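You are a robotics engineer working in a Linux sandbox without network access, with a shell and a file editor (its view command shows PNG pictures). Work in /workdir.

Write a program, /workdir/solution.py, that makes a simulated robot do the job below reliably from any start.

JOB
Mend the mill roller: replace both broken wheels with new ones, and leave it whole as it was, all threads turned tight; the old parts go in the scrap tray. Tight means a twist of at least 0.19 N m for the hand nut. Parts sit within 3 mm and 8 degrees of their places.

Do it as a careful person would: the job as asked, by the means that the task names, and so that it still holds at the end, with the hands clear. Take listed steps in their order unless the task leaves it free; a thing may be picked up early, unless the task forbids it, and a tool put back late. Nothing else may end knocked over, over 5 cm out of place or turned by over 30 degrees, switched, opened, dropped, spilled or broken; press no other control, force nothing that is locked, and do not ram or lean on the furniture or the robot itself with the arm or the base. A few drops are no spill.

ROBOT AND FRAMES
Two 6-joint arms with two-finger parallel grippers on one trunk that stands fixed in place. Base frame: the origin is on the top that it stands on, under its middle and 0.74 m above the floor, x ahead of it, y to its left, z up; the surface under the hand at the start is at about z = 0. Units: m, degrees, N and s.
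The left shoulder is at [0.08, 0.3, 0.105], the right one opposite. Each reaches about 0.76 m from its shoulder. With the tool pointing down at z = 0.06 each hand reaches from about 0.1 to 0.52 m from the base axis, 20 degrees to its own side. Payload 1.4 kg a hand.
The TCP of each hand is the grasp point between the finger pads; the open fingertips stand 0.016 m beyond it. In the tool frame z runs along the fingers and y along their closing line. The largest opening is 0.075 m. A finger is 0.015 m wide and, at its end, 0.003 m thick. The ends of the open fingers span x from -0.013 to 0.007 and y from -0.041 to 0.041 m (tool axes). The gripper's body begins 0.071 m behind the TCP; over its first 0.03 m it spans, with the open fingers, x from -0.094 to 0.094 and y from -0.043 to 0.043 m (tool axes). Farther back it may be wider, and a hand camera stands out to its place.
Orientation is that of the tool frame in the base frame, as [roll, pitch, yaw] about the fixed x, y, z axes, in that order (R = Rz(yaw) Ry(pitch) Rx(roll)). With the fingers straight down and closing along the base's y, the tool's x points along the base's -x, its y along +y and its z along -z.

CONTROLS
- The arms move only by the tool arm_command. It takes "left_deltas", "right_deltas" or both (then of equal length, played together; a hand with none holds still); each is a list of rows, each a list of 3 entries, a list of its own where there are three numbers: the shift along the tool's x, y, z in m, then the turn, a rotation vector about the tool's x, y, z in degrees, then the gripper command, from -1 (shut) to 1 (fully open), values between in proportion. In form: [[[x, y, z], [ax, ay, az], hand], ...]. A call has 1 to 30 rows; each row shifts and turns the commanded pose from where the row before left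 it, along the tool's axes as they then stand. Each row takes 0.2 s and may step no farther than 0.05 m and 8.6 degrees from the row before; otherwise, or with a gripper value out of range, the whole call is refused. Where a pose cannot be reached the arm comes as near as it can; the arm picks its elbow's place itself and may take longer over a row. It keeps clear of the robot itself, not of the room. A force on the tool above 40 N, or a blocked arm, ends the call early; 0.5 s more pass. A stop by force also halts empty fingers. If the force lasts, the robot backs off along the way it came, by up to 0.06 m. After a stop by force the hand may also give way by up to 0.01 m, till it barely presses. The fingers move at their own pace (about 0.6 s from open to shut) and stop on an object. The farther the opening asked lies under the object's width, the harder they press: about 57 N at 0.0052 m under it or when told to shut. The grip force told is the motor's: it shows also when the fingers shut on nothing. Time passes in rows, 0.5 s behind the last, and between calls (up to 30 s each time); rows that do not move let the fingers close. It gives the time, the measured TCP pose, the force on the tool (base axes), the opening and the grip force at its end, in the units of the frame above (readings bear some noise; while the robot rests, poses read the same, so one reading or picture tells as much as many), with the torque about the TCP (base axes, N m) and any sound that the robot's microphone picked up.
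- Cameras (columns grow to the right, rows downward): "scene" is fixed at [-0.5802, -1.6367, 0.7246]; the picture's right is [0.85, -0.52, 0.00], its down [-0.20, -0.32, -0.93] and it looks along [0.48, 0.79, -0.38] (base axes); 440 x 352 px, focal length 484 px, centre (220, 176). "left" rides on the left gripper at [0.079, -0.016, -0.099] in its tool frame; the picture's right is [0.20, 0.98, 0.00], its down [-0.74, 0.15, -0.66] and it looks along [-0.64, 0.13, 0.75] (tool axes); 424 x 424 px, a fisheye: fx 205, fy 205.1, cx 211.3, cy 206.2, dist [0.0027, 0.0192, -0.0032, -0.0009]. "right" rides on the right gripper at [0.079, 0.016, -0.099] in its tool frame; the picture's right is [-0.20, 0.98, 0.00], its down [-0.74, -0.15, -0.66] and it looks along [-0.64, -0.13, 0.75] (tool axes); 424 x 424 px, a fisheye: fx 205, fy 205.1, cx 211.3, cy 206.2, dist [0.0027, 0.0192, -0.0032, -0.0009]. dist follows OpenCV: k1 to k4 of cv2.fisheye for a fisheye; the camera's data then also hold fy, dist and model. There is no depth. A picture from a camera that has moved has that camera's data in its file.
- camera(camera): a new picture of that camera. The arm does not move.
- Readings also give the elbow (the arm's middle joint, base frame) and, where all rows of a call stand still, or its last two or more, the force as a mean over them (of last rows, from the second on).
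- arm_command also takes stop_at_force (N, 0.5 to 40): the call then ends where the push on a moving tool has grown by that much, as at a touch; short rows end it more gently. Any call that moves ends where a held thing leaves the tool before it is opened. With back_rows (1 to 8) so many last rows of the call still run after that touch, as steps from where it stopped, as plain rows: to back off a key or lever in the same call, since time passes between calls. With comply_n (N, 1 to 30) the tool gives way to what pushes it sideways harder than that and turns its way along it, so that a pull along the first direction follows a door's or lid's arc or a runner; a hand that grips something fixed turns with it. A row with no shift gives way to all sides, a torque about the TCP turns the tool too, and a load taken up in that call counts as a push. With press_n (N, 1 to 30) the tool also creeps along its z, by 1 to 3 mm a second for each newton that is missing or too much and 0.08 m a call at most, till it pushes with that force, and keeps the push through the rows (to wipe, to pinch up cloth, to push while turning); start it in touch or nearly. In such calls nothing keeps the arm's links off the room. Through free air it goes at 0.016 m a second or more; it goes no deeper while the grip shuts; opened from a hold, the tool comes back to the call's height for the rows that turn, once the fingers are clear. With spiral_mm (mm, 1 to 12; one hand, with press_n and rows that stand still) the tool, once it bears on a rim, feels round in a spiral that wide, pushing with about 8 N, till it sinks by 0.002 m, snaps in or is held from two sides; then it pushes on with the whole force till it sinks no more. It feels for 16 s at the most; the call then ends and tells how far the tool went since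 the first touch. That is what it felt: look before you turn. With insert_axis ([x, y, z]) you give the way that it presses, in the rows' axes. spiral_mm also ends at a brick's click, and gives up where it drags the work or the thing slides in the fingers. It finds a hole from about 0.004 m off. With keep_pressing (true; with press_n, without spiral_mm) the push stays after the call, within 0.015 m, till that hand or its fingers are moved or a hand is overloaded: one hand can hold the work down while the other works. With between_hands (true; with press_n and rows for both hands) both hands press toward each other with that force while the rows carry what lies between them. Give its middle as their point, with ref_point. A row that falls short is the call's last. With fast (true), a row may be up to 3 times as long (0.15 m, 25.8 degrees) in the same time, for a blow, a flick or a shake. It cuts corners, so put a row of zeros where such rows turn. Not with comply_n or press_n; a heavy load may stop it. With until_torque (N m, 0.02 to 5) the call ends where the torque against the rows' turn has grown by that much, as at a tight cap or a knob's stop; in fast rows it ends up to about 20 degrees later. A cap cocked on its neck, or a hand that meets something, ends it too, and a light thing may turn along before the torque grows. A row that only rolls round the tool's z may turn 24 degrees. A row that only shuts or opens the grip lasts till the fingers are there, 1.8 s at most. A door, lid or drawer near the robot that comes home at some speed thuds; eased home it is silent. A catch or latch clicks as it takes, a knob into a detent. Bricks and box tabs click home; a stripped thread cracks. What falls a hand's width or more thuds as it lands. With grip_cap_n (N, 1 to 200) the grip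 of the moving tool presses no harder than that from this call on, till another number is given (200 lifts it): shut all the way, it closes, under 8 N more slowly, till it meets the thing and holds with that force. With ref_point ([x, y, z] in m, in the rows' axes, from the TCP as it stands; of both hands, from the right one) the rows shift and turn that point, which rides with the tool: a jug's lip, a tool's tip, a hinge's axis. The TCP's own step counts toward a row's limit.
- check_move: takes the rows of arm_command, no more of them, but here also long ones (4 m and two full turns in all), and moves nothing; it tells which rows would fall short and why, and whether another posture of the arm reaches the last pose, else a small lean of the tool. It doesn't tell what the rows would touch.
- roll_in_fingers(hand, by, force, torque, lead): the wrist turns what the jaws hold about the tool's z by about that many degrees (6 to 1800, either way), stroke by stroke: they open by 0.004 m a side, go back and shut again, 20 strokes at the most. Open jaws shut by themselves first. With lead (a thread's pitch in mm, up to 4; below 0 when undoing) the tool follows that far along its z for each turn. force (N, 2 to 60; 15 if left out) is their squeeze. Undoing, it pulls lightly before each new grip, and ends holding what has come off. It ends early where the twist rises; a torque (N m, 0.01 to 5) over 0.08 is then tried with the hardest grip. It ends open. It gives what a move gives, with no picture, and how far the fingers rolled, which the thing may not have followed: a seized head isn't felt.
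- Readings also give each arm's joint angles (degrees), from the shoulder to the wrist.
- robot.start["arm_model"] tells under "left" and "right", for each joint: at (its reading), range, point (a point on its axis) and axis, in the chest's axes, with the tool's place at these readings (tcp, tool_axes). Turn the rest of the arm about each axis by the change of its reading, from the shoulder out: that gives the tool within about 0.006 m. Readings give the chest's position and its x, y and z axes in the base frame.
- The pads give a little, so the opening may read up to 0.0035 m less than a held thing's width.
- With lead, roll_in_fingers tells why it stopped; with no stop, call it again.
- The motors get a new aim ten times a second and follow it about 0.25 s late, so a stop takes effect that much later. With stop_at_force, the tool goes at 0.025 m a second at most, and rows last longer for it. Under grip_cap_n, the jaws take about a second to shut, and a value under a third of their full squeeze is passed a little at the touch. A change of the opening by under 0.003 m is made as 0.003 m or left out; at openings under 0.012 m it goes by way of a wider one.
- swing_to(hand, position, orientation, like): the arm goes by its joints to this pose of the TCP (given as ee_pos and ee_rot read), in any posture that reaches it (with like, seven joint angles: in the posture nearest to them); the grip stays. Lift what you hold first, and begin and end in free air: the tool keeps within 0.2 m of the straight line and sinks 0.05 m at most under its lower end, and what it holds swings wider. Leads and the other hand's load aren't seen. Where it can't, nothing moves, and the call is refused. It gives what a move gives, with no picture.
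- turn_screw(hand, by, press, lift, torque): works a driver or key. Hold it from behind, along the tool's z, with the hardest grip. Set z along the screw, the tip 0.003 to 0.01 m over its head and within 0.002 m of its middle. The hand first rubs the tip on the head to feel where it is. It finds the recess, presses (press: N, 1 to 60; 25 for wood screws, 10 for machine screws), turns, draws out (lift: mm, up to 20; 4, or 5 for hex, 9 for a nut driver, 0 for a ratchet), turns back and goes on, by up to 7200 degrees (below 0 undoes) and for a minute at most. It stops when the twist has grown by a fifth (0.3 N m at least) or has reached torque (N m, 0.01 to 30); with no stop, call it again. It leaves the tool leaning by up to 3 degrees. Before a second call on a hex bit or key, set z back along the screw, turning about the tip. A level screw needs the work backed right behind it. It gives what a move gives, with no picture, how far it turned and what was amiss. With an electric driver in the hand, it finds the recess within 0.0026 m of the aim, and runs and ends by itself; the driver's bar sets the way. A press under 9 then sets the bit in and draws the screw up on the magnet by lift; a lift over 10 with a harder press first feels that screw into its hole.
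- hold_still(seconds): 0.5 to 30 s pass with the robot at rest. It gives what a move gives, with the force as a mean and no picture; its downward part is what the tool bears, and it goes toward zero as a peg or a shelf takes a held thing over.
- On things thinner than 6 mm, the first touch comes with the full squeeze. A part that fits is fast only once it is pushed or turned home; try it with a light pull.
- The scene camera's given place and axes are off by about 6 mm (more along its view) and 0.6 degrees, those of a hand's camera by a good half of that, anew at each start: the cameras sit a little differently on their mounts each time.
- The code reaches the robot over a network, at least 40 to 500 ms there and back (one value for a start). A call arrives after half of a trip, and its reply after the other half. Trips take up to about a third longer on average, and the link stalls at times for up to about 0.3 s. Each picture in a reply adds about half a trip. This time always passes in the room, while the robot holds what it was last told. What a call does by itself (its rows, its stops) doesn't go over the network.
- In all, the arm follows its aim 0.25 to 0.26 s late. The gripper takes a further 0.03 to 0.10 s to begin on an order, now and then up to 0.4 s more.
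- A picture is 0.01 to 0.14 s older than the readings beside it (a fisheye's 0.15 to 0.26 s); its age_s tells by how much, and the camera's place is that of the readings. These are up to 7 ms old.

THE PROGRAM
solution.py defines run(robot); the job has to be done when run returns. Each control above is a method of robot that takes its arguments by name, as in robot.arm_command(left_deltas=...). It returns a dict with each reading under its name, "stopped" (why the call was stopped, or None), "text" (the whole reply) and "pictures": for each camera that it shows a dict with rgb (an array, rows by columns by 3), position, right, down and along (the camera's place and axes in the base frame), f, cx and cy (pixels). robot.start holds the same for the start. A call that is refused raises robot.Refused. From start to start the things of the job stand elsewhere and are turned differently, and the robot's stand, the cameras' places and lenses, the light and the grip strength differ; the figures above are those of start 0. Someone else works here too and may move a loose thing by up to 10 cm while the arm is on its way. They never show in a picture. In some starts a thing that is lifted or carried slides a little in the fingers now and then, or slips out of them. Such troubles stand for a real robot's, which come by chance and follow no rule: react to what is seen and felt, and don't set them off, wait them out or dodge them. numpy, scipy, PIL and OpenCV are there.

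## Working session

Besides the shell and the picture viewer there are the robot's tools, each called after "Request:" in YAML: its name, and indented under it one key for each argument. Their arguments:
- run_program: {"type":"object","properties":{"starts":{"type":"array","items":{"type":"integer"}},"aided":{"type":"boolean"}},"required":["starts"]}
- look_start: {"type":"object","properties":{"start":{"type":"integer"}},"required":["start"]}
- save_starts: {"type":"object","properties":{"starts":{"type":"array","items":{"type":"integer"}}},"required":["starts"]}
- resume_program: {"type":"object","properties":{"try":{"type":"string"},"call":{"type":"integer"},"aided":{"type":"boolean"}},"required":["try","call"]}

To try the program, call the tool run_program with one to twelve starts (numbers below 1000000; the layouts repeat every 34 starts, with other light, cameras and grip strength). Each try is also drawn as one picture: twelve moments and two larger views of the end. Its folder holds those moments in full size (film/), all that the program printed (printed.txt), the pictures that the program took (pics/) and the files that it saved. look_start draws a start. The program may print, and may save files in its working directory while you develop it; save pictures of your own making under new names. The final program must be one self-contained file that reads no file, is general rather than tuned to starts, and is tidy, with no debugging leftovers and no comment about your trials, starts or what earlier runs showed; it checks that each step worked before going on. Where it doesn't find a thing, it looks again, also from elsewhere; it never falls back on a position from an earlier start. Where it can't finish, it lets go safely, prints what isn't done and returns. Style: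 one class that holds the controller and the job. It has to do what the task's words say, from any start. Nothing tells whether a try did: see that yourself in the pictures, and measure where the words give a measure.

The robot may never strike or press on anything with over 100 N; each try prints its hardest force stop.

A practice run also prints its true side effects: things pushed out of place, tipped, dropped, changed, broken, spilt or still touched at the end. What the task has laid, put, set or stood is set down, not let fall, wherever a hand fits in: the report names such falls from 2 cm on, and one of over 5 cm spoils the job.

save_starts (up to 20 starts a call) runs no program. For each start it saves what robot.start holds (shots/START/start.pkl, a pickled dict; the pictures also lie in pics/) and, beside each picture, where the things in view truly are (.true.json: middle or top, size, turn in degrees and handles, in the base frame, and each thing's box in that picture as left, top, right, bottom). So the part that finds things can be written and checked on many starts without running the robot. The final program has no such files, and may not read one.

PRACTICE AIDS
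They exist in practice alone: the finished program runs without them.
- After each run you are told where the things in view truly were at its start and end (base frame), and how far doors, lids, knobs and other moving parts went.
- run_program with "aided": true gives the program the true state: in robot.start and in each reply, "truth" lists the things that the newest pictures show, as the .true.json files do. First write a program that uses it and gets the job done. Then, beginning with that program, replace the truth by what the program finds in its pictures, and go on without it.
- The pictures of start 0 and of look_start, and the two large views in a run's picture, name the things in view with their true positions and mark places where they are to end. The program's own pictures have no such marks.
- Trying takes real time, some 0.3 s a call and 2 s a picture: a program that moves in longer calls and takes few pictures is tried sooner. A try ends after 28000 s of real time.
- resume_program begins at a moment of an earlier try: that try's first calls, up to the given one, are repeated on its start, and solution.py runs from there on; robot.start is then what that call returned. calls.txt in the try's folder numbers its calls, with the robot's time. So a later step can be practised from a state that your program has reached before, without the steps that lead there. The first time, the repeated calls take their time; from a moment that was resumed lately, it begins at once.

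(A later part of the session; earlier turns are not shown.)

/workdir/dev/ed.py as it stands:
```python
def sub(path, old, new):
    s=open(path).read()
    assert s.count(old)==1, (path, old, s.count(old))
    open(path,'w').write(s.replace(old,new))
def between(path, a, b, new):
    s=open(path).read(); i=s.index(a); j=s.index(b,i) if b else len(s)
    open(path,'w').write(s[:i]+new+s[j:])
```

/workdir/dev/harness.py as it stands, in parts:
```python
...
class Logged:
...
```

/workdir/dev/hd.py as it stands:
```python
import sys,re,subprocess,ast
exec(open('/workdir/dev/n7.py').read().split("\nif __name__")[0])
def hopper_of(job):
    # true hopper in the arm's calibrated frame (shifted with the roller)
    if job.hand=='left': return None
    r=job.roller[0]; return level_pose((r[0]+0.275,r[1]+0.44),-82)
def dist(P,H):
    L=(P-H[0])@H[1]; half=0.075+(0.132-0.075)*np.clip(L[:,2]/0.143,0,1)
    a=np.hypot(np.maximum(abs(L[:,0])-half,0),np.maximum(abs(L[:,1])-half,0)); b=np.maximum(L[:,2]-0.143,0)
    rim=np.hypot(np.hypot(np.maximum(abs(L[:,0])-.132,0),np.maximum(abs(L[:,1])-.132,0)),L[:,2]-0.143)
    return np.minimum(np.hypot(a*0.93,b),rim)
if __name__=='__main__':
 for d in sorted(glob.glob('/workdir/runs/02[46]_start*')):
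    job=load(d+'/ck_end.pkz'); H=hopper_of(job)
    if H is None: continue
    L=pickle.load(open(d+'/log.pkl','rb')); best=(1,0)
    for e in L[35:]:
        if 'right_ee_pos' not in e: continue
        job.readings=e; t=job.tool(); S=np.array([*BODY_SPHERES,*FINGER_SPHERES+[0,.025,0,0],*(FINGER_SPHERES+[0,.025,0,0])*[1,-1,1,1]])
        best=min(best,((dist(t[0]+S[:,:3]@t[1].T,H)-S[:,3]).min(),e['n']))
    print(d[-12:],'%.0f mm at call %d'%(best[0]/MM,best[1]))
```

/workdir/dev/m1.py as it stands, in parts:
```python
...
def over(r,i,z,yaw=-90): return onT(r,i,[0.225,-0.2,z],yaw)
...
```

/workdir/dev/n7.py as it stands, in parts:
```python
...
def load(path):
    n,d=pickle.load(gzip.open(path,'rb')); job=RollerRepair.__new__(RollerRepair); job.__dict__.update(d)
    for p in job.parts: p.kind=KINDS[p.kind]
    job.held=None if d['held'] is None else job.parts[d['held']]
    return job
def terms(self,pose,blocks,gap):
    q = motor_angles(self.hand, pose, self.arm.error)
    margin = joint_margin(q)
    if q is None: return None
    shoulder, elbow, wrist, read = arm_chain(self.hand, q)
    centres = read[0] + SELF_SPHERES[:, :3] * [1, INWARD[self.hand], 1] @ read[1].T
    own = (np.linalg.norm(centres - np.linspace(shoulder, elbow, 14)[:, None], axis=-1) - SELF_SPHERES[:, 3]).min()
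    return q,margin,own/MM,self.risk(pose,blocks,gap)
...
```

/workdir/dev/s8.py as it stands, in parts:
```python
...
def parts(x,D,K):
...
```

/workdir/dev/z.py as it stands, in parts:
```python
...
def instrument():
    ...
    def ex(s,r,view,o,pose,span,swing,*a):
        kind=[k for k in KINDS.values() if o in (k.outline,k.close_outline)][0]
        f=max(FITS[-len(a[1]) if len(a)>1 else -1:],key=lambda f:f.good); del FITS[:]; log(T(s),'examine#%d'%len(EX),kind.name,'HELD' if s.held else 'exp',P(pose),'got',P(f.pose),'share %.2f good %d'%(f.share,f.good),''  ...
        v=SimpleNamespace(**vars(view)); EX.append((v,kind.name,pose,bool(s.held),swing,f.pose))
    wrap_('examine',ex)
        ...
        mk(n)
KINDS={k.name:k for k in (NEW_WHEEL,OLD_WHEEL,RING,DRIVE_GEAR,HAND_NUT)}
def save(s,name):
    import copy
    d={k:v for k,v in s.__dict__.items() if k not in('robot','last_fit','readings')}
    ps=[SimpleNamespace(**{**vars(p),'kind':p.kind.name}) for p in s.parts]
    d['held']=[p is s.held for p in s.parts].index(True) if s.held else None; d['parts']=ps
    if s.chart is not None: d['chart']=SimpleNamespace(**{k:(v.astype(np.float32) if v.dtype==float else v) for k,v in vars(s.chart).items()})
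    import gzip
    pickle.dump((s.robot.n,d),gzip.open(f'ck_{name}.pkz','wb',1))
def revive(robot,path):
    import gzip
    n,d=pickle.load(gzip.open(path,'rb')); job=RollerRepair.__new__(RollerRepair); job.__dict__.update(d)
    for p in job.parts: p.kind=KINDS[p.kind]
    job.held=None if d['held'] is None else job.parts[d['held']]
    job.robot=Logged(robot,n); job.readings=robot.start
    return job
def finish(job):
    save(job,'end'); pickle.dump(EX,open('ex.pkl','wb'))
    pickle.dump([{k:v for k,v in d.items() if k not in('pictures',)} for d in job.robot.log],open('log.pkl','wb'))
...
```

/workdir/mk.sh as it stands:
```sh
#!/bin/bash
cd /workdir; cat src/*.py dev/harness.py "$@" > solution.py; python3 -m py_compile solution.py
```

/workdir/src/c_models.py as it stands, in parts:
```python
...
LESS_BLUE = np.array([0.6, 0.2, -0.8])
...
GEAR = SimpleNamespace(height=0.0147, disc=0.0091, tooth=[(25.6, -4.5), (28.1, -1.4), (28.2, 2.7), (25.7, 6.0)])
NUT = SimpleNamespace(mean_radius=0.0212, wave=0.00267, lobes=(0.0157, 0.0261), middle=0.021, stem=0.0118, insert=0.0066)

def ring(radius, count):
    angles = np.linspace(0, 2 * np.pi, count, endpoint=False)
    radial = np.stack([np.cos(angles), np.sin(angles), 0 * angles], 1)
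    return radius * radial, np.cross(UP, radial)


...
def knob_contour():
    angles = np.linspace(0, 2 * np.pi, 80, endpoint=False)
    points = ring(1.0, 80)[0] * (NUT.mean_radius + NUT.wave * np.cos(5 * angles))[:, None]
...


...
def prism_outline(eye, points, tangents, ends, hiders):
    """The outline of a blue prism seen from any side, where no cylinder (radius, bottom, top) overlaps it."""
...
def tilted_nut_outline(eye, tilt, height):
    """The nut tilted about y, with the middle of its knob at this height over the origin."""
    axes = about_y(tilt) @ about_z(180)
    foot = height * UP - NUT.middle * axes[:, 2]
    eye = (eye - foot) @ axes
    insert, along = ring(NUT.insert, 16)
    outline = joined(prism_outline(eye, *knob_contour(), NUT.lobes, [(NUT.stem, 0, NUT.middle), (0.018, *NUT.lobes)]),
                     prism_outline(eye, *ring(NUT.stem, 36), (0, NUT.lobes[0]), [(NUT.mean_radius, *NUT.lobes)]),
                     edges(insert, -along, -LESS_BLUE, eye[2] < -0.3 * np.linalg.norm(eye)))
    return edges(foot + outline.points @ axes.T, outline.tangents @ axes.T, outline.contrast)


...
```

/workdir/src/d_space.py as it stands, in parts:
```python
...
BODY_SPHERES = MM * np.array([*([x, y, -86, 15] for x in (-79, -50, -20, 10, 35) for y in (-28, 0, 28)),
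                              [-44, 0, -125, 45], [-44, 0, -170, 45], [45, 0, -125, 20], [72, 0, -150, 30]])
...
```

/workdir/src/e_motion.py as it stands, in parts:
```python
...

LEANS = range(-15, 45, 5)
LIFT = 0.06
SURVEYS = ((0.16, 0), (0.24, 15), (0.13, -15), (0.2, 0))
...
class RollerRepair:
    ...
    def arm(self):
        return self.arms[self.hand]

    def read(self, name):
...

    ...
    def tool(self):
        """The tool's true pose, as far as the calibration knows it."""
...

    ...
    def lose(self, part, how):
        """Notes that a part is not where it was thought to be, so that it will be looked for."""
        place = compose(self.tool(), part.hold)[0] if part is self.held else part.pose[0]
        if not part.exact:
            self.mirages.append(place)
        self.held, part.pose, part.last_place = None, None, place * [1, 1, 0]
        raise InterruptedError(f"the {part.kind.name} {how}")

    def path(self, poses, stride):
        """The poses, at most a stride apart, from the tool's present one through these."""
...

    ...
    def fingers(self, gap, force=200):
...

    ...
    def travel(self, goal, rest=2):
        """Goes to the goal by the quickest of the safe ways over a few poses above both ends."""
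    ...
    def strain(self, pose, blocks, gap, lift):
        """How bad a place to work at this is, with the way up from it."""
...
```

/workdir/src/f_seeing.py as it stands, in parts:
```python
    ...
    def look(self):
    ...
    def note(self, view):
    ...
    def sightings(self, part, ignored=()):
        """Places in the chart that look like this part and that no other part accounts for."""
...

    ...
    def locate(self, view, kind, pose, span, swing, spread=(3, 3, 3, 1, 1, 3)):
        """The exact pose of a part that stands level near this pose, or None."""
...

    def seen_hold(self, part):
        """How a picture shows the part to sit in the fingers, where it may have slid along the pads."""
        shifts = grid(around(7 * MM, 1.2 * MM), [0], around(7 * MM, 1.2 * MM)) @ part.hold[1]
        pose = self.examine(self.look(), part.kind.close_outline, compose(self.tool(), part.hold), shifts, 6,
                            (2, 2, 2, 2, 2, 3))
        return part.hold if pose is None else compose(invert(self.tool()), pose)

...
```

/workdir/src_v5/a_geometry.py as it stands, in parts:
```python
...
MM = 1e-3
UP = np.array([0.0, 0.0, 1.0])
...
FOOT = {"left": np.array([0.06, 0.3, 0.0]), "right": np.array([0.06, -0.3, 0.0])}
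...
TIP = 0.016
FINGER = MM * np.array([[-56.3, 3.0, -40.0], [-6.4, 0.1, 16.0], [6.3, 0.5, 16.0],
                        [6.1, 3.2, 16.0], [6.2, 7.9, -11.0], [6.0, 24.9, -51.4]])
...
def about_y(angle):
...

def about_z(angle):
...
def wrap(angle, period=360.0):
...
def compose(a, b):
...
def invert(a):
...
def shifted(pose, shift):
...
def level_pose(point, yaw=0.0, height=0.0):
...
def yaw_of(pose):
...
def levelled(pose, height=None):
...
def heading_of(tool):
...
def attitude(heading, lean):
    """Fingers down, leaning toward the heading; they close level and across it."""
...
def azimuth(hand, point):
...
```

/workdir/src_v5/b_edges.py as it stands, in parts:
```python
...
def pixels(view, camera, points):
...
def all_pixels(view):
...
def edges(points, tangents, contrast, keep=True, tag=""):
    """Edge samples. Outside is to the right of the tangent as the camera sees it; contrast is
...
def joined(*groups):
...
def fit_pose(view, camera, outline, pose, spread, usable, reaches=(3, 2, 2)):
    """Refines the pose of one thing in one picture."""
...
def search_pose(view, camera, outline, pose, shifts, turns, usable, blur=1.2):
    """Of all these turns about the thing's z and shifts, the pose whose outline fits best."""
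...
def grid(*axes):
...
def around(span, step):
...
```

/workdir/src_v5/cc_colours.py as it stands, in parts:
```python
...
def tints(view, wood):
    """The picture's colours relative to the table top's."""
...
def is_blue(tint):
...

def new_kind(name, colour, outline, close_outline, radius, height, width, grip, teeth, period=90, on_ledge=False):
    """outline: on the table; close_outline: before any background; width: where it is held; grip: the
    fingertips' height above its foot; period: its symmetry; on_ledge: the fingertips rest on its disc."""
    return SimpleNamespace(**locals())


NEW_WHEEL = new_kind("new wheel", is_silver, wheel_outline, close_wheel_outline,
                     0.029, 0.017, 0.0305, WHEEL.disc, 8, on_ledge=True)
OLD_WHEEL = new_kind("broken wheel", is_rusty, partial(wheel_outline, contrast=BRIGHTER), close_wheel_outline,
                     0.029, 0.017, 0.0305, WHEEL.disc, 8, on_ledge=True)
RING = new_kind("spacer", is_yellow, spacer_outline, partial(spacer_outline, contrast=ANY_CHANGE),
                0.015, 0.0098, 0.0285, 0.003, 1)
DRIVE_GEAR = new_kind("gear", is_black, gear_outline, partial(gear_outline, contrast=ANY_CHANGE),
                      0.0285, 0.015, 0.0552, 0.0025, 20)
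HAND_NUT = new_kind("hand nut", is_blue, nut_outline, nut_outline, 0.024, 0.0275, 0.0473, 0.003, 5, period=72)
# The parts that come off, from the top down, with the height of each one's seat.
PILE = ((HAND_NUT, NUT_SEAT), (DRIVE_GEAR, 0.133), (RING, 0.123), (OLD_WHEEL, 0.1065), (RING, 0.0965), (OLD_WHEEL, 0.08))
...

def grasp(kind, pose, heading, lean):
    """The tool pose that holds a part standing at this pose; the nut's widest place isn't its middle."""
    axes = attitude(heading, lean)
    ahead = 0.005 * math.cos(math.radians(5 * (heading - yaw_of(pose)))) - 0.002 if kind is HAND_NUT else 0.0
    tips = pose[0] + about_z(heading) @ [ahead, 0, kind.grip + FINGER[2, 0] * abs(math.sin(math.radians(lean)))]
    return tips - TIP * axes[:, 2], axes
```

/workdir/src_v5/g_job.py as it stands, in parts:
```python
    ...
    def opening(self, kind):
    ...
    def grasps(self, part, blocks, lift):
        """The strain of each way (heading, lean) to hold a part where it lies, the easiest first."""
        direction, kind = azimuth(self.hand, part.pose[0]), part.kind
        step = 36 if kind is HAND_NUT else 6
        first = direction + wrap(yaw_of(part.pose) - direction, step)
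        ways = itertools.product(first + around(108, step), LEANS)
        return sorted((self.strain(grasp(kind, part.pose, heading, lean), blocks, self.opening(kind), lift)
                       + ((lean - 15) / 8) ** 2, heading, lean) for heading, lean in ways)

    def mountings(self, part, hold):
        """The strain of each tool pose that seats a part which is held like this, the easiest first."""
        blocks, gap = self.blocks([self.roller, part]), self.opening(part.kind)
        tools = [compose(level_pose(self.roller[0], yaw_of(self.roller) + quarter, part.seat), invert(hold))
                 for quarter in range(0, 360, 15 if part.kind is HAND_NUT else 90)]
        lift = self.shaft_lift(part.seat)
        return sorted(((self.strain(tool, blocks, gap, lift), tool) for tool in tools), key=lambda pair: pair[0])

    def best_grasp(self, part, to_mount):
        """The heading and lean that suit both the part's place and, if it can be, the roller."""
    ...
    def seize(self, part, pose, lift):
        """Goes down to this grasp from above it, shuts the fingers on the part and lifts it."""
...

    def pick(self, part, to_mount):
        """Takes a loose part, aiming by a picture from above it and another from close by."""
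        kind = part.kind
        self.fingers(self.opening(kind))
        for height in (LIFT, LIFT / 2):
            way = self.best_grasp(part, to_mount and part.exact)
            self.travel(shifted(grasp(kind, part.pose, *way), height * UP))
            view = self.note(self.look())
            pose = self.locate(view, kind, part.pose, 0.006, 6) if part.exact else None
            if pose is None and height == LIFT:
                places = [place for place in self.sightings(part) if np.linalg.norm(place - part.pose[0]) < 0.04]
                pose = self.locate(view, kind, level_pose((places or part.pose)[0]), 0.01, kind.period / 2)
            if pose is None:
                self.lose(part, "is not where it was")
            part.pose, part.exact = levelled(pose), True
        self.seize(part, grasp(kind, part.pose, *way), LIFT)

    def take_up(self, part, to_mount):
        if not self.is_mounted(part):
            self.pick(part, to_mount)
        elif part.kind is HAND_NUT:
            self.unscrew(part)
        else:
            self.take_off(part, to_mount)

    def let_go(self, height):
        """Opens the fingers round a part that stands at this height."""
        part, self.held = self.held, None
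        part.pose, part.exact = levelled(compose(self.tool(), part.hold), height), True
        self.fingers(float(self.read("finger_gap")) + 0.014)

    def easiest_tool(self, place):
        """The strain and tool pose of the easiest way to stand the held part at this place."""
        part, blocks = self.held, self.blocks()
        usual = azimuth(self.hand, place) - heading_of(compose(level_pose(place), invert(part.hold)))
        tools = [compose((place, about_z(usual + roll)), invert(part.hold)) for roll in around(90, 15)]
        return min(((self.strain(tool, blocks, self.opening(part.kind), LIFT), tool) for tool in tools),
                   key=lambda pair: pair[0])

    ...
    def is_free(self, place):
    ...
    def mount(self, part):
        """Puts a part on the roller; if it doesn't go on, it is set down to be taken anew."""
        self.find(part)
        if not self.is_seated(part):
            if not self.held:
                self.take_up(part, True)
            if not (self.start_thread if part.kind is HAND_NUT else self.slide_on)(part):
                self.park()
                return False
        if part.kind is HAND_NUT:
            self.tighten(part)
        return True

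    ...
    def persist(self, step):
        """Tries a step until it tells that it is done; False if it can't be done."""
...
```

```bash
cd /workdir && cat > /tmp/n2.py <<'E'
exec(open('/workdir/dev/vw.py').read())
import sys
EX=pickle.load(open('/workdir/runs/026_start46/ex.pkl','rb'))
job=load('/workdir/runs/026_start46/ck_mount0_409.pkz')
def mism(view,o,pose,place):
    blue=is_blue(tints(view,job.wood))
    rim=all_pixels(view)[blue&~ndimage.binary_erosion(blue)&view.usable]
    camera=compose(invert(pose),view.camera)
    d=np.linalg.norm(pixels(view,camera,o(camera[0]).points)[:,None]-rim,axis=-1)
    return d.min(0).clip(0,10).mean(),d.min(1).mean()
for i in range(35,len(EX)):
    v,k,pose,held,sw,got=EX[i]; out=[]; fits=[]
    for tilt,h,per in ((0,0.021,72),(180,0.0075,72),(90,0.0195,360),(65,0.02,360)):
        o=partial(tilted_nut_outline,tilt=tilt,height=h)
        p0=level_pose((0.1165,-0.096) if i>36 else pose[0])
        p=search_pose(v,v.camera,o,p0,grid(around(.012,1.5*MM),around(.012,1.5*MM),[0]),around(per/2,6),v.usable)
        f=fit_pose(v,v.camera,o,p,(3,3,1,1,1,3),v.usable); fits.append((f.share,f,o))
        out.append('%3d: %.2f  %.1f %.1f'%(tilt,f.share,*mism(v,o,f.pose,p0[0])))
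    print(i,' | '.join(out))
E
python3 /tmp/n2.py
```

```text
35   0: 0.82  1.2 1.0 | 180: 0.34  1.8 2.4 |  90: 0.28  1.9 1.8 |  65: 0.54  1.8 1.6
36   0: 0.73  1.5 1.3 | 180: 0.36  2.6 3.0 |  90: 0.26  2.2 2.1 |  65: 0.45  2.5 2.4
37   0: 0.36  4.2 2.8 | 180: 0.72  1.6 1.4 |  90: 0.32  3.5 2.8 |  65: 0.27  4.0 2.4
38   0: 0.26  5.4 5.7 | 180: 0.51  2.2 2.0 |  90: 0.62  4.3 3.4 |  65: 0.28  4.1 3.6
39   0: 0.29  3.7 2.6 | 180: 0.70  1.6 1.4 |  90: 0.41  3.4 2.8 |  65: 0.18  3.3 2.5
40   0: 0.22  4.2 3.5 | 180: 0.63  1.9 1.7 |  90: 0.36  4.0 3.9 |  65: 0.27  3.9 3.5
41   0: 0.35  4.5 2.2 | 180: 0.66  2.8 1.4 |  90: 0.61  4.1 2.5 |  65: 0.37  4.1 2.4
42   0: 0.31  4.2 3.0 | 180: 0.57  2.0 1.3 |  90: 0.62  4.0 2.9 |  65: 0.31  3.8 2.5
43   0: 0.32  4.6 2.7 | 180: 0.67  2.9 1.4 |  90: 0.51  4.7 2.9 |  65: 0.29  4.3 2.7
44   0: 0.43  4.8 3.7 | 180: 0.56  2.7 1.9 |  90: 0.37  5.8 5.4 |  65: 0.26  4.8 4.5
45   0: 0.39  4.4 2.2 | 180: 0.66  1.8 1.3 |  90: 0.33  4.1 2.7 |  65: 0.42  4.4 2.4
46   0: 0.45  5.4 3.4 | 180: 0.69  2.3 1.6 |  90: 0.40  4.4 3.3 |  65: 0.43  5.0 3.1
47   0: 0.47  3.6 1.8 | 180: 0.61  1.8 1.4 |  90: 0.38  3.4 2.5 |  65: 0.34  4.0 2.7
48   0: 0.28  4.3 3.6 | 180: 0.68  1.9 1.6 |  90: 0.43  4.3 3.8 |  65: 0.33  3.7 3.4
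49   0: 0.45  5.0 2.8 | 180: 0.63  1.9 1.4 |  90: 0.32  4.2 3.0 |  65: 0.41  4.5 2.3
50   0: 0.35  6.3 8.3 | 180: 0.51  4.1 2.4 |  90: 0.28  6.1 9.3 |  65: 0.16  5.9 9.1
51   0: 0.48  3.6 1.9 | 180: 0.68  1.8 1.4 |  90: 0.35  3.3 2.3 |  65: 0.41  3.8 2.5
52   0: 0.33  4.5 2.3 | 180: 0.62  1.8 1.4 |  90: 0.24  4.2 3.0 |  65: 0.22  4.3 2.2
53   0: 0.31  4.6 2.6 | 180: 0.62  1.7 1.3 |  90: 0.20  4.4 3.1 |  65: 0.32  4.6 2.7
54   0: 0.42  5.5 3.4 | 180: 0.70  2.2 1.6 |  90: 0.43  4.2 3.0 |  65: 0.30  5.3 3.5
55   0: 0.31  5.0 3.6 | 180: 0.56  3.4 2.2 |  90: 0.40  6.0 5.7 |  65: 0.31  5.8 5.9
56   0: 0.31  5.0 3.6 | 180: 0.56  3.4 2.2 |  90: 0.40  6.0 5.7 |  65: 0.31  5.8 5.9
57   0: 0.33  5.0 4.6 | 180: 0.62  2.8 2.7 |  90: 0.28  5.0 5.7 |  65: 0.30  3.6 4.0
```

```bash
cd /workdir && cat > /tmp/n3.py <<'E'
exec(open('/workdir/dev/vw.py').read())
EX=pickle.load(open('/workdir/runs/026_start46/ex.pkl','rb'))
P=dict(lo=15.7,hi=26.1,stem=11.8,insert=6.6,foot=0.0,h=7.5,r=21.2)
def model(eye,P):
    axes = about_y(180) @ about_z(180)
    foot = P['h']*MM * UP - NUT.middle * axes[:, 2]
    eye = (eye - foot) @ axes
    insert, along = ring(P['insert']*MM, 16); L=(P['lo']*MM,P['hi']*MM); st=P['stem']*MM
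    kp,kt=knob_contour(); kp=kp*P['r']/21.2
    outline = joined(prism_outline(eye, kp,kt, L, [(st, 0, NUT.middle), (0.018, *L)]),
                     prism_outline(eye, *ring(st, 36), (P['foot']*MM, L[0]), [(NUT.mean_radius, *L)]),
                     edges(insert+P['foot']*MM*UP, -along, -LESS_BLUE, eye[2] < -0.3 * np.linalg.norm(eye)))
    return edges(foot + outline.points @ axes.T, outline.tangents @ axes.T, outline.contrast)
ids=[37,38,40,42,44,46,48,50,53,54,57]
poses={}
for i in ids:
    v=EX[i][0]; o=partial(model,P=P)
    p=search_pose(v,v.camera,o,level_pose((0.1175,-0.093),28),grid(around(.006,1*MM),around(.006,1*MM),[0]),around(6,3),v.usable)
    poses[i]=fit_pose(v,v.camera,o,p,(3,3,3,1,1,3),v.usable).pose
def score(P):
    return np.array([fit_pose(EX[i][0],EX[i][0].camera,partial(model,P=P),levelled(poses[i]),(3,3,3,1,1,3),EX[i][0].usable).share for i in ids])
best=score(P); print(best)
for step in (0.8,0.4,0.4,0.2):
    for k in ('lo','hi','stem','insert','foot','r'):
        for s in (-1,1):
            while True:
                Q={**P,k:P[k]+s*step}; sc=score(Q)
                if sc.mean()>best.mean()+0.002: P,best=Q,sc
                else: break
    print(P,best.round(2).tolist())
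print([round(fit_pose(EX[i][0],EX[i][0].camera,partial(model,P=P),levelled(poses[i]),(3,3,3,1,1,3),EX[i][0].usable).pose[0][2]/MM,1) for i in ids])
E
python3 /tmp/n3.py
```

```text
[0.7 0.5 0.6 0.6 0.6 0.6 0.7 0.5 0.6 0.6 0.6]
{'lo': 14.899999999999999, 'hi': 23.7, 'stem': 11.8, 'insert': 7.3999999999999995, 'foot': 0.0, 'h': 7.5, 'r': 21.2} [0.87, 0.89, 0.94, 0.9, 0.79, 0.77, 0.95, 0.66, 0.76, 0.8, 0.83]
{'lo': 14.899999999999999, 'hi': 23.7, 'stem': 11.4, 'insert': 6.999999999999999, 'foot': 0.0, 'h': 7.5, 'r': 21.2} [0.89, 0.89, 0.95, 0.86, 0.88, 0.77, 0.96, 0.72, 0.79, 0.81, 0.88]
{'lo': 14.899999999999999, 'hi': 23.7, 'stem': 11.4, 'insert': 6.999999999999999, 'foot': 0.0, 'h': 7.5, 'r': 21.2} [0.89, 0.89, 0.95, 0.86, 0.88, 0.77, 0.96, 0.72, 0.79, 0.81, 0.88]
{'lo': 14.899999999999999, 'hi': 23.7, 'stem': 11.4, 'insert': 6.999999999999999, 'foot': 0.0, 'h': 7.5, 'r': 21.2} [0.89, 0.89, 0.95, 0.86, 0.88, 0.77, 0.96, 0.72, 0.79, 0.81, 0.88]
[np.float64(1.4), np.float64(1.0), np.float64(1.5), np.float64(1.7), np.float64(-0.5), np.float64(3.3), np.float64(1.8), np.float64(-2.1), np.float64(2.6), np.float64(2.7), np.float64(0.8)]
```

```bash
cd /workdir && cat > /tmp/e1.py <<'E'
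import sys; sys.path.insert(0,'/workdir/dev')
from ed import *
p='/workdir/src/c_models.py'
sub(p,"NUT = SimpleNamespace(mean_radius=0.0212, wave=0.00267, lobes=(0.0157, 0.0261), middle=0.021, stem=0.0118, insert=0.0066)",
"""NUT = SimpleNamespace(mean_radius=0.0212, wave=0.00267, lobes=(0.0157, 0.0261), rim=(0.0149, 0.0237), middle=0.021,
                      stem=0.0114, insert=0.007)""")
sub(p,"""    outline = joined(prism_outline(eye, *knob_contour(), NUT.lobes, [(NUT.stem, 0, NUT.middle), (0.018, *NUT.lobes)]),
                     prism_outline(eye, *ring(NUT.stem, 36), (0, NUT.lobes[0]), [(NUT.mean_radius, *NUT.lobes)]),""",
"""    outline = joined(prism_outline(eye, *knob_contour(), NUT.rim, [(NUT.stem, 0, NUT.middle), (0.018, *NUT.rim)]),
                     prism_outline(eye, *ring(NUT.stem, 36), (0, NUT.rim[0]), [(NUT.mean_radius, *NUT.rim)]),""")
p='/workdir/src/cc_colours.py'
between(p,"def new_kind(","NEW_WHEEL = ",'''def new_kind(name, colour, outline, close_outline, radius, height, width, grip, teeth, period=90, on_ledge=False,
             tilt=0, middle=None):
    """outline: on the table; close_outline: before any background; width: where it is held; grip: the
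    fingertips' height above its foot; period: its symmetry; on_ledge: the fingertips rest on something there."""
    return SimpleNamespace(**locals())


def resting_nut(tilt, middle, grip, period):
    """The nut as it comes to rest after a fall: tilted so far, with the middle of its knob at this height."""
    outline = partial(tilted_nut_outline, tilt=tilt, height=middle)
    return new_kind("hand nut", is_blue, outline, outline, 0.024, middle + 0.024, 0.0473, grip, 1, period, not grip, tilt, middle)


''')
sub(p,"# The parts that come off","""RESTING_NUTS = (resting_nut(0, NUT.middle, 0.003, 72), resting_nut(65, 0.02, 0.016, 360),
                resting_nut(90, 0.0195, 0.016, 360), resting_nut(180, 0.008, 0.0, 72))
LEANS = range(-15, 45, 5)
# The parts that come off""")
between(p,"def grasp(",None,'''def nut_posture(view, wood, place):
    """The kind and the pose of the resting nut whose outline lies nearest to the edge of the blue at this place."""
    blue = is_blue(tints(view, wood))
    border = all_pixels(view)[blue & ~ndimage.binary_erosion(blue) & view.usable]
    options = [(math.inf, HAND_NUT, level_pose(place))]
    for kind in RESTING_NUTS if len(border) else ():
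        pose = search_pose(view, view.camera, kind.outline, level_pose(place), MM * grid(around(15, 1.5), around(15, 1.5), [0]),
                           around(kind.period / 2, 6), view.usable)
        pose = fit_pose(view, view.camera, kind.outline, pose, (3, 3, 1, 1, 1, 3), view.usable).pose
        camera = compose(invert(pose), view.camera)
        gaps = np.linalg.norm(pixels(view, camera, kind.outline(camera[0]).points)[:, None] - border, axis=-1).clip(0, 10)
        options.append((gaps.min(0).mean() + gaps.min(1).mean(), kind if kind.tilt else HAND_NUT, levelled(pose)))
    return min(options, key=lambda option: option[0])[1:]


def ways_to_hold(kind, pose, direction):
    """The (cost, heading, lean) of each way to hold a part that lies in this direction from the arm.

    A fallen nut is taken leaning far, to be tipped by leaning the other way; else it can only be moved.
    """
    if kind.tilt:
        return [(cost, yaw_of(pose) + lobe + back, lean) for lobe in range(0, 360, kind.period)
                for cost, back, lean in ((0, 0, -35), (0, 180, 45), (60, 0, 5), (60, 180, 5))]
    step = 36 if kind is HAND_NUT else 6
    first = direction + wrap(yaw_of(pose) - direction, step)
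    return [(((lean - 15) / 8) ** 2, heading, lean) for heading in first + around(108, step) for lean in LEANS]


def grasp(kind, pose, heading, lean):
    """The tool pose that holds a part resting at this pose; the nut's widest place isn't its middle."""
    axes, slant = attitude(heading, lean), math.sin(math.radians(lean))
    along_lobe = math.cos(math.radians(5 * (heading - yaw_of(pose))))
    ahead = 0.005 * along_lobe - 0.002 if kind is HAND_NUT else 0.0
    if kind.tilt:
        ahead = 0.007 * (slant - along_lobe * math.cos(math.radians(kind.tilt)))
    tips = pose[0] + about_z(heading) @ [ahead, 0, kind.grip + FINGER[2, 0] * abs(slant)]
    return tips - TIP * axes[:, 2], axes


def tipped(kind, hold):
    """The hold of a fallen nut, as if it stood a quarter turn nearer to upright."""
    axes = about_y(80)
    return compose(hold, (kind.middle * UP - NUT.middle * axes[:, 2], axes))
''')
p='/workdir/src/e_motion.py'
sub(p,"LEANS = range(-15, 45, 5)\n","")
sub(p,"""        self.held, part.pose, part.last_place = None, None, place * [1, 1, 0]
""","""        self.held, part.pose, part.last_place = None, None, place * [1, 1, 0]
        part.kind = HAND_NUT if part.kind.tilt else part.kind
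""")
p='/workdir/src/g_job.py'
between(p,"        direction, kind = azimuth(self.hand, part.pose[0]), part.kind","    def mountings",'''        kind, gap = part.kind, self.opening(part.kind)
        return sorted((cost + self.strain(grasp(kind, part.pose, heading, lean), blocks, gap, lift), heading, lean)
                      for cost, heading, lean in ways_to_hold(kind, part.pose, azimuth(self.hand, part.pose[0])))

''')
between(p,"    def pick(self","    def take_up",'''    def pick(self, part, to_mount):
        """Takes a loose part, aiming by a picture from above it and another from close by."""
        self.fingers(self.opening(part.kind))
        for height in (LIFT, LIFT / 2):
            way = self.best_grasp(part, to_mount and part.exact and not part.kind.tilt)
            self.travel(shifted(grasp(part.kind, part.pose, *way), height * UP))
            view = self.note(self.look())
            pose = self.locate(view, part.kind, part.pose, 0.006, 6) if part.exact else None
            if height == LIFT and (pose is None or pose[0][2] < -0.006):
                pose = self.locate_anew(view, part)
            if pose is None:
                self.lose(part, "is not where it was")
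            part.pose, part.exact = levelled(pose), True
        self.seize(part, grasp(part.kind, part.pose, *way), LIFT)
        if part.kind.tilt and abs(way[1]) > 30:
            part.hold = tipped(part.kind, part.hold)

''')
sub(p,"""        part.pose, part.exact = levelled(compose(self.tool(), part.hold), height), True
""","""        part.pose, part.exact = levelled(compose(self.tool(), part.hold), height), not part.kind.tilt
        part.kind = HAND_NUT if part.kind.tilt else part.kind
""")
sub(p,"""        tools = [compose((place, about_z(usual + roll)), invert(part.hold)) for roll in around(90, 15)]
""","""        rolls = (-85, 85) if part.kind.tilt else around(90, 15)
        tools = [compose((place, about_z(usual + roll)), invert(part.hold)) for roll in rolls]
""")
sub(p,'''        """The strain and tool pose of the easiest way to stand the held part at this place."""
''','''        """The strain and tool pose of the easiest way to stand the held part at this place.

        A fallen nut is laid across the arm's reach, where the wrist can lean far either way.
        """
''')
sub(p,"            if not (self.start_thread if","            if part.kind.tilt or not (self.start_thread if")
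sub(p,"if it doesn't go on, it is set down to be taken anew.","if it had fallen over or doesn't go on, it is set down to be taken anew.")
p='/workdir/src/f_seeing.py'
sub(p,"    def seen_hold(self, part):",'''    def locate_anew(self, view, part):
        """The exact pose of a loose part whose place is known only roughly, or None; the nut may have fallen over."""
        places = [place for place in self.sightings(part) if np.linalg.norm(place - part.pose[0]) < 0.04]
        pose = level_pose((places or part.pose)[0])
        if part.kind.colour is not is_blue:
            return self.locate(view, part.kind, pose, 0.01, part.kind.period / 2)
        part.kind, pose = nut_posture(view, self.wood, pose[0])
        return self.locate(view, part.kind, pose, 0.003, 6)

    def seen_hold(self, part):''')
p='/workdir/dev/z.py'
sub(p,"KINDS={k.name:k for k in (NEW_WHEEL,OLD_WHEEL,RING,DRIVE_GEAR,HAND_NUT)}","def kname(k): return k.name+(' %d'%k.tilt if k.tilt else '')\nKINDS={kname(k):k for k in (NEW_WHEEL,OLD_WHEEL,RING,DRIVE_GEAR,HAND_NUT,*RESTING_NUTS[1:])}")
sub(p,"'kind':p.kind.name","'kind':kname(p.kind)")
sub(p,"'examine#%d'%len(EX),kind.name","'examine#%d'%len(EX),kname(kind)")
sub(p,"EX.append((v,kind.name","EX.append((v,kname(kind)")
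sub(p,"job.robot=Logged(robot,n); job.readings=robot.start","job.robot=Logged(robot,n); job.readings=robot.start; job.__dict__.setdefault('hopper',None)")
p='/workdir/dev/n7.py'
sub(p,"KINDS={k.name:k for k in (NEW_WHEEL,OLD_WHEEL,RING,DRIVE_GEAR,HAND_NUT)}","def kname(k): return k.name+(' %d'%k.tilt if k.tilt else '')\nKINDS={kname(k):k for k in (NEW_WHEEL,OLD_WHEEL,RING,DRIVE_GEAR,HAND_NUT,*RESTING_NUTS[1:])}")
sub(p,"    return job\ndef terms","    job.__dict__.setdefault('hopper',None)\n    return job\ndef terms")
E
python3 /tmp/e1.py; grep -n "itertools" src/*.py
cat > dev/r1.py <<'E'
def run(robot):
    job=revive(robot,CK)
    try:
        part=job.parts[PART]
        print(job.persist(partial(job.mount,part)), job.persist(job.withdraw))
    except Exception: print(traceback.format_exc()[-900:])
    finally: finish(job)
E
echo "CK='/workdir/runs/026_start46/ck_mount0_409.pkz'; PART=0" > /tmp/ck.py; ./mk.sh dev/z.py dev/r1.py /tmp/ck.py; sed -n 405,412p runs/026_start46/calls.txt | cut -c1-200
```

```text
src/a_geometry.py:8:import itertools
405 762.9 s arm_command
406 764.0 s arm_command
407 765.2 s arm_command
408 767.1 s arm_command
409 769.0 s arm_command
410 770.8 s arm_command
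411 773.3 s arm_command
412 773.6 s camera
```

```bash
cd /workdir && sed -i '/^import itertools$/d' src/a_geometry.py && ./mk.sh dev/z.py dev/r1.py /tmp/ck.py
```

```text
(no output)
```

Request:
resume_program:
  try: "026_start46"
  call: 409

```text
start 46: the program ran to its end; ended at 1029 s after 180 calls; force stops 0; side effects: am knob is still touched; picture: runs/027_start46/film.png
truly, at the start (base frame, m): crusher wheel middle [0.225, -0.15, 0.034], turned -90.0 degrees; crusher wheel middle [0.225, -0.15, 0.061], turned -90.0 degrees; crusher wheel middle [0.407, 0.015, 0.009], turned 116.0 degrees; crusher wheel middle [0.263, 0.073, 0.009], turned 9.0 degrees; drive gear middle [0.225, -0.15, 0.141], turned -90.0 degrees; hand nut middle [0.223, -0.15, 0.163], turned -90.0 degrees; broken wheel middle [0.225, -0.15, 0.088], turned -90.0 degrees; broken wheel middle [0.225, -0.15, 0.115], turned -90.0 degrees; scrap top [0.19, -0.45, 0.004], turned -90.0 degrees; leaflet middle [0.5, -0.28, 0.133], turned -93.0 degrees; apple mill hopper middle [0.5, 0.29, 0.072], turned -82.0 degrees; scrap tray middle [0.19, -0.45, 0.015], turned -90.0 degrees
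truly, at the end (base frame, m): crusher wheel middle [0.225, -0.15, 0.034], turned -90.0 degrees; crusher wheel middle [0.225, -0.15, 0.115], turned -180.0 degrees; crusher wheel middle [0.225, -0.15, 0.088], turned 0.0 degrees; hand nut middle [-0.074, -0.13, 0.224], turned 68.0 degrees; broken wheel middle [0.196, -0.485, 0.013], turned 162.0 degrees; scrap top [0.19, -0.45, 0.004], turned -90.0 degrees; apple mill hopper middle [0.5, 0.29, 0.072], turned -82.0 degrees
Giving up: there is no room on the table
Giving up: there is no room on the table
False False
```

```bash
cd /workdir; cut -c1-190 runs/027_start46/trace.txt | head -70; ls runs/027_start46
```

```text
 409  769s == mount hand nut 0
 412  773s find hand nut (117.2 -95.1 0.0|0.0 t0.0)
 413  775s grasp hand nut roll -2 lean 10
 415  778s examine#0 hand nut 180 exp (116.9 -94.1 1.0|28.1 t0.0) got (116.8 -94.3 1.3|28.0 t0.4) share 0.89 good 95 
 415  778s grasp hand nut roll -11 lean 5
 417  782s examine#1 hand nut 180 exp (116.8 -94.3 1.3|28.0 t0.0) got (116.7 -94.5 1.5|28.0 t0.7) share 0.90 good 97 
 423  790s press (2,) {'rows': 5}  [ 0.  -1.   3.3]
 424  792s take gap 47.2 at (116.7 -94.5 5.5|28.0 t0.0) hold [-6.5 -0.  17.2]
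 430  804s press (4,) {} (195.2 -11.0 6.1|-56.0 t0.1) [-0.2  1.   3.9]
 432  806s == mount hand nut 0
 433  808s grasp hand nut roll -13 lean 15
 435  811s examine#2 hand nut 180 exp (194.2 -13.7 1.2|15.1 t0.0) got (194.1 -13.8 1.4|15.1 t0.6) share 0.90 good 97 
 435  811s grasp hand nut roll -14 lean 45
 437  816s examine#3 hand nut 180 exp (194.1 -13.8 1.4|15.1 t0.0) got (192.7 -17.5 -2.0|12.0 t0.8) share 0.71 good 72 
 443  825s press (2,) {'rows': 5}  [ 0.   0.4 -0.4]
 444  826s take gap 47.2 at (192.7 -17.5 0.7|12.0 t0.0) hold [ 2.52 -0.   19.81]
 457  848s survey tray (201.6 -442.5 0.0|90.0 t0.0)
 469  864s survey tray (202.3 -443.8 0.0|90.0 t0.0)
 481  880s survey tray (201.8 -442.5 0.0|90.0 t0.0)
 493  897s survey tray (200.9 -443.7 0.0|90.4 t0.0)
 505  913s survey tray (200.9 -442.6 0.0|90.0 t0.0)
 517  930s survey tray (202.2 -443.7 0.0|90.0 t0.0)
 529  946s survey tray (201.7 -442.4 0.0|90.0 t0.0)
 541  962s survey tray (202.1 -443.9 0.0|90.0 t0.0)
 553  979s survey tray (201.9 -442.4 0.0|90.0 t0.0)
 565  996s survey tray (202.2 -443.9 0.0|90.0 t0.0)
 577 1012s survey tray (201.7 -442.5 0.0|90.0 t0.0)
 589 1028s survey tray (202.2 -443.8 0.0|90.0 t0.0)
calls.txt
ck_end.pkz
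ck_mount0_409.pkz
ck_mount0_432.pkz
ex.pkl
film
film.png
log.pkl
pics
printed.txt
solution.py
trace.txt
```

View /workdir/runs/027_start46/film.png

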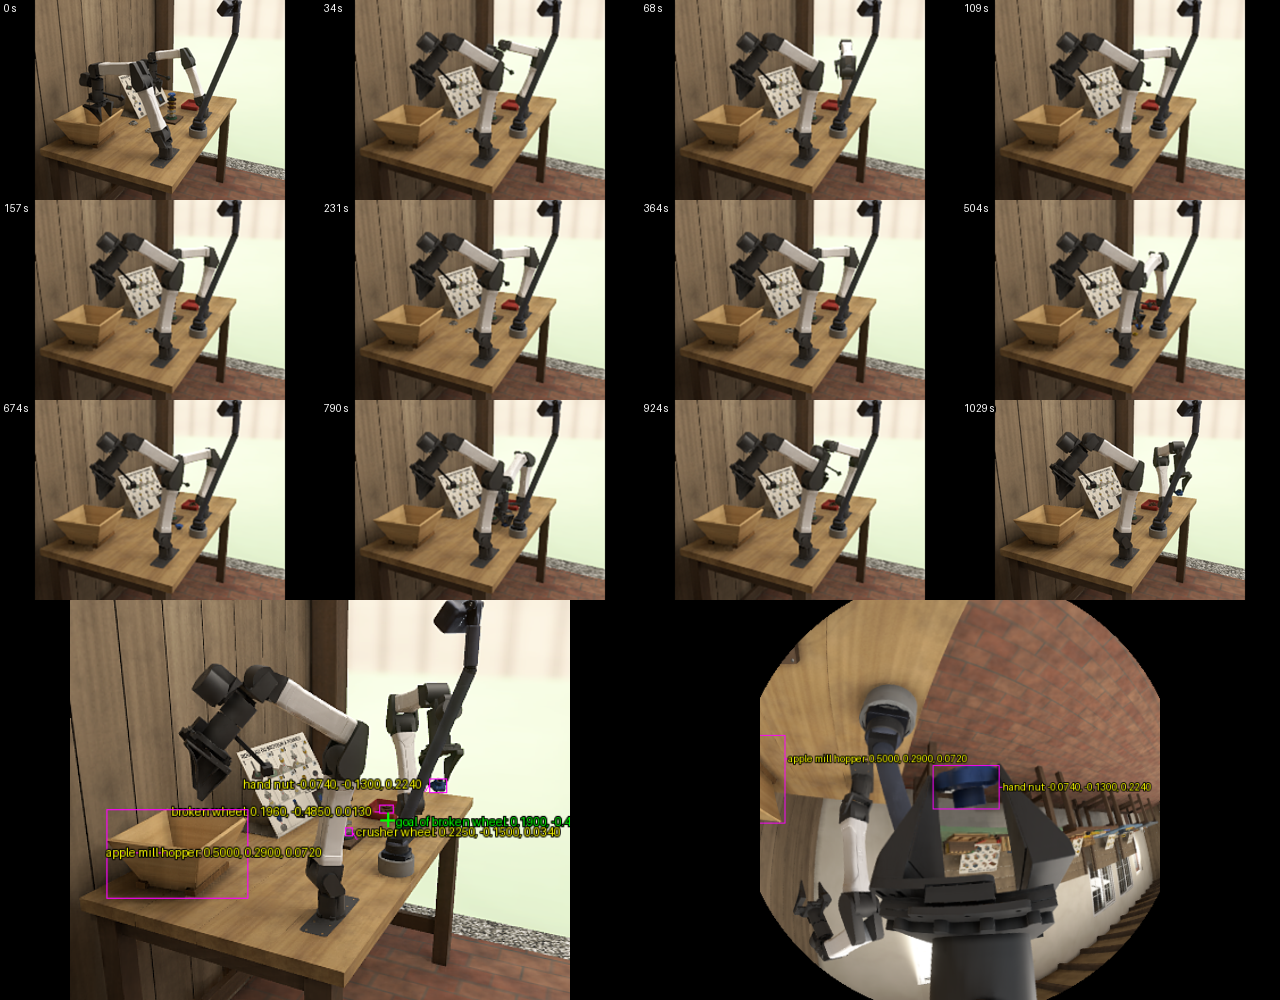

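```bash
cd /workdir && cat > /tmp/f2.py <<'E'
exec(open('/workdir/dev/n7.py').read().split("if __name__=='__main__':\n  job")[0])
job=load('/workdir/runs/027_start46/ck_end.pkz')
job.readings={job.hand+'_finger_gap':0.047}
part=job.held; print(part.kind.tilt,part.hold)
blocks=job.blocks()
for d in range(-130,131,10):
    out=[]
    for r in np.arange(0.18,0.46,0.04):
        place=FOOT[job.hand]+about_z(d)@[r,0,0]
        if job.is_free(place):
            s,tool=job.easiest_tool(place); out.append('%7.1f'%s)
            last=place
        else: out.append('      .')
    print(d,*out)
place=FOOT[job.hand]+about_z(65)@[0.3,0,0]
usual = azimuth(job.hand, place) - heading_of(compose(level_pose(place), invert(part.hold)))
for roll in (-85,85):
    t=compose((place, about_z(usual + roll)), invert(part.hold)); print(t, terms(job,t,blocks,0.066))
    sp=t[0]+BODY_SPHERES[:,:3]@t[1].T; print((sp[:,2]-BODY_SPHERES[:,3])/MM)
E
python3 /tmp/f2.py
```

```text
180 (array([0., 0., 0.]), array([[ 0.6, -0.4, -0.7],
       [-0.1,  0.8, -0.6],
       [ 0.8,  0.4,  0.4]]))
-130       .       .       .       .       .       .       .       .
-120       .       .       .       .       .       .       .       .
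-110     inf       .       .       .       .       .       .       .
-100     inf     inf     inf     inf     inf       .       .       .
-90     inf     inf     inf     inf     inf     inf     inf       .
-80     inf     inf     inf     inf     inf     inf     inf       .
-70       .       .       .       .     inf     inf     inf     inf
-60       .       .       .       .     inf     inf     inf     inf
-50       .       .       .       .       .     inf     inf     inf
-40       .       .       .       .     inf     inf     inf     inf
-30       .       .       .     inf     inf       .       .       .
-20       .       .       .     inf       .       .       .       .
-10       .       .     inf     inf       .       .       .       .
0     inf     inf     inf     inf       .       .       .       .
10     inf     inf     inf     inf       .       .       .       .
20       .       .       .     inf       .       .       .       .
30       .       .       .       .     inf       .       .       .
40       .       .       .       .       .     inf     inf     inf
50       .       .       .       .       .     inf     inf     inf
60       .       .       .       .     inf     inf     inf     inf
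70     inf     inf       .     inf     inf     inf     inf     inf
80     inf     inf     inf     inf     inf     inf     inf     inf
90     inf     inf       .       .       .       .     inf     inf
100     inf       .       .       .       .       .       .       .
110     inf       .       .       .       .       .       .       .
120       .       .       .       .       .       .       .       .
130       .       .       .       .       .       .       .       .
(array([ 0.2, -0. ,  0. ]), array([[ 0.3,  0.3,  0.9],
       [-0.7,  0.7,  0. ],
       [-0.7, -0.6,  0.4]])) (array([  99.7,   80.8,  102.2,  161.9,  157.7, -155.3]), np.float64(-73.94475894236118), np.float64(75.63409745686333), inf)
[  31.3   14.1   -3.2   12.    -5.2  -22.5   -7.9  -25.2  -42.4  -27.8  -45.1  -62.3  -44.5  -61.7  -79.   -55.7  -74.7  -89.8 -128.3]
(array([ 0.2, -0. ,  0. ]), array([[-0.2, -0.4, -0.9],
       [ 0.7, -0.7,  0.1],
       [-0.7, -0.6,  0.4]])) (array([ 36.4,  85.7,  71.6, 151.3,  51. , 110.6]), np.float64(-63.276460655773036), np.float64(101.2529289361149), inf)
[  31.3   14.1   -3.2   12.    -5.2  -22.5   -7.9  -25.2  -42.4  -27.8  -45.1  -62.3  -44.5  -61.7  -79.   -55.7  -74.7  -89.8 -128.3]
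```

```bash
cd /workdir && cat > /tmp/e2.py <<'E'
import sys; sys.path.insert(0,'/workdir/dev')
from ed import *
p='/workdir/src/cc_colours.py'
between(p,"def tipped(",None,'''def tipped(kind, hold, lean):
    """The hold of a fallen nut as if it stood level when the hand leans the other way."""
    axes = attitude(0, 10 - lean).T
    return hold[0] + kind.middle * hold[1][:, 2] - NUT.middle * axes[:, 2], axes
''')
p='/workdir/src/g_job.py'
sub(p,"tipped(part.kind, part.hold)","tipped(part.kind, part.hold, way[1])")
E
python3 /tmp/e2.py; echo "CK='/workdir/runs/027_start46/ck_mount0_432.pkz'; PART=0" > /tmp/ck.py; ./mk.sh dev/z.py dev/r1.py /tmp/ck.py
```

```text
(no output)
```

Request:
resume_program:
  try: "027_start46"
  call: 432

```text
start 46: the program ran to its end; ended at 1068 s after 117 calls; force stops 0; side effects: none; picture: runs/028_start46/film.png
truly, at the start (base frame, m): crusher wheel middle [0.225, -0.15, 0.034], turned -90.0 degrees; crusher wheel middle [0.225, -0.15, 0.061], turned -90.0 degrees; crusher wheel middle [0.407, 0.015, 0.009], turned 116.0 degrees; crusher wheel middle [0.263, 0.073, 0.009], turned 9.0 degrees; drive gear middle [0.225, -0.15, 0.141], turned -90.0 degrees; hand nut middle [0.223, -0.15, 0.163], turned -90.0 degrees; broken wheel middle [0.225, -0.15, 0.088], turned -90.0 degrees; broken wheel middle [0.225, -0.15, 0.115], turned -90.0 degrees; scrap top [0.19, -0.45, 0.004], turned -90.0 degrees; leaflet middle [0.5, -0.28, 0.133], turned -93.0 degrees; apple mill hopper middle [0.5, 0.29, 0.072], turned -82.0 degrees; scrap tray middle [0.19, -0.45, 0.015], turned -90.0 degrees
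truly, at the end (base frame, m): crusher wheel middle [0.225, -0.15, 0.034], turned -90.0 degrees; crusher wheel middle [0.225, -0.15, 0.061], turned -90.0 degrees; crusher wheel middle [0.225, -0.15, 0.115], turned -180.0 degrees; crusher wheel middle [0.225, -0.15, 0.088], turned 0.0 degrees; drive gear middle [0.225, -0.15, 0.141], turned -89.0 degrees; hand nut middle [0.194, -0.016, 0.02], turned -118.0 degrees; broken wheel middle [0.196, -0.485, 0.013], turned 162.0 degrees; scrap top [0.19, -0.45, 0.004], turned -90.0 degrees; leaflet middle [0.5, -0.28, 0.133], turned -93.0 degrees; scrap tray middle [0.19, -0.45, 0.015], turned -90.0 degrees; apple mill hopper middle [0.5, 0.29, 0.072], turned -82.0 degrees
Trying again: the hand nut is not where it was
Trying again: the hand nut is not where it was
Trying again: the hand nut is not where it was
Trying again: the hand nut is not where it was
Trying again: the hand nut is not where it was
Trying again: the hand nut is not where it was
Trying again: the hand nut is not where it was
Trying again: the hand nut is not where it was
Trying again: the hand nut is not where it was
Trying again: the hand nut is not where it was
False True
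```

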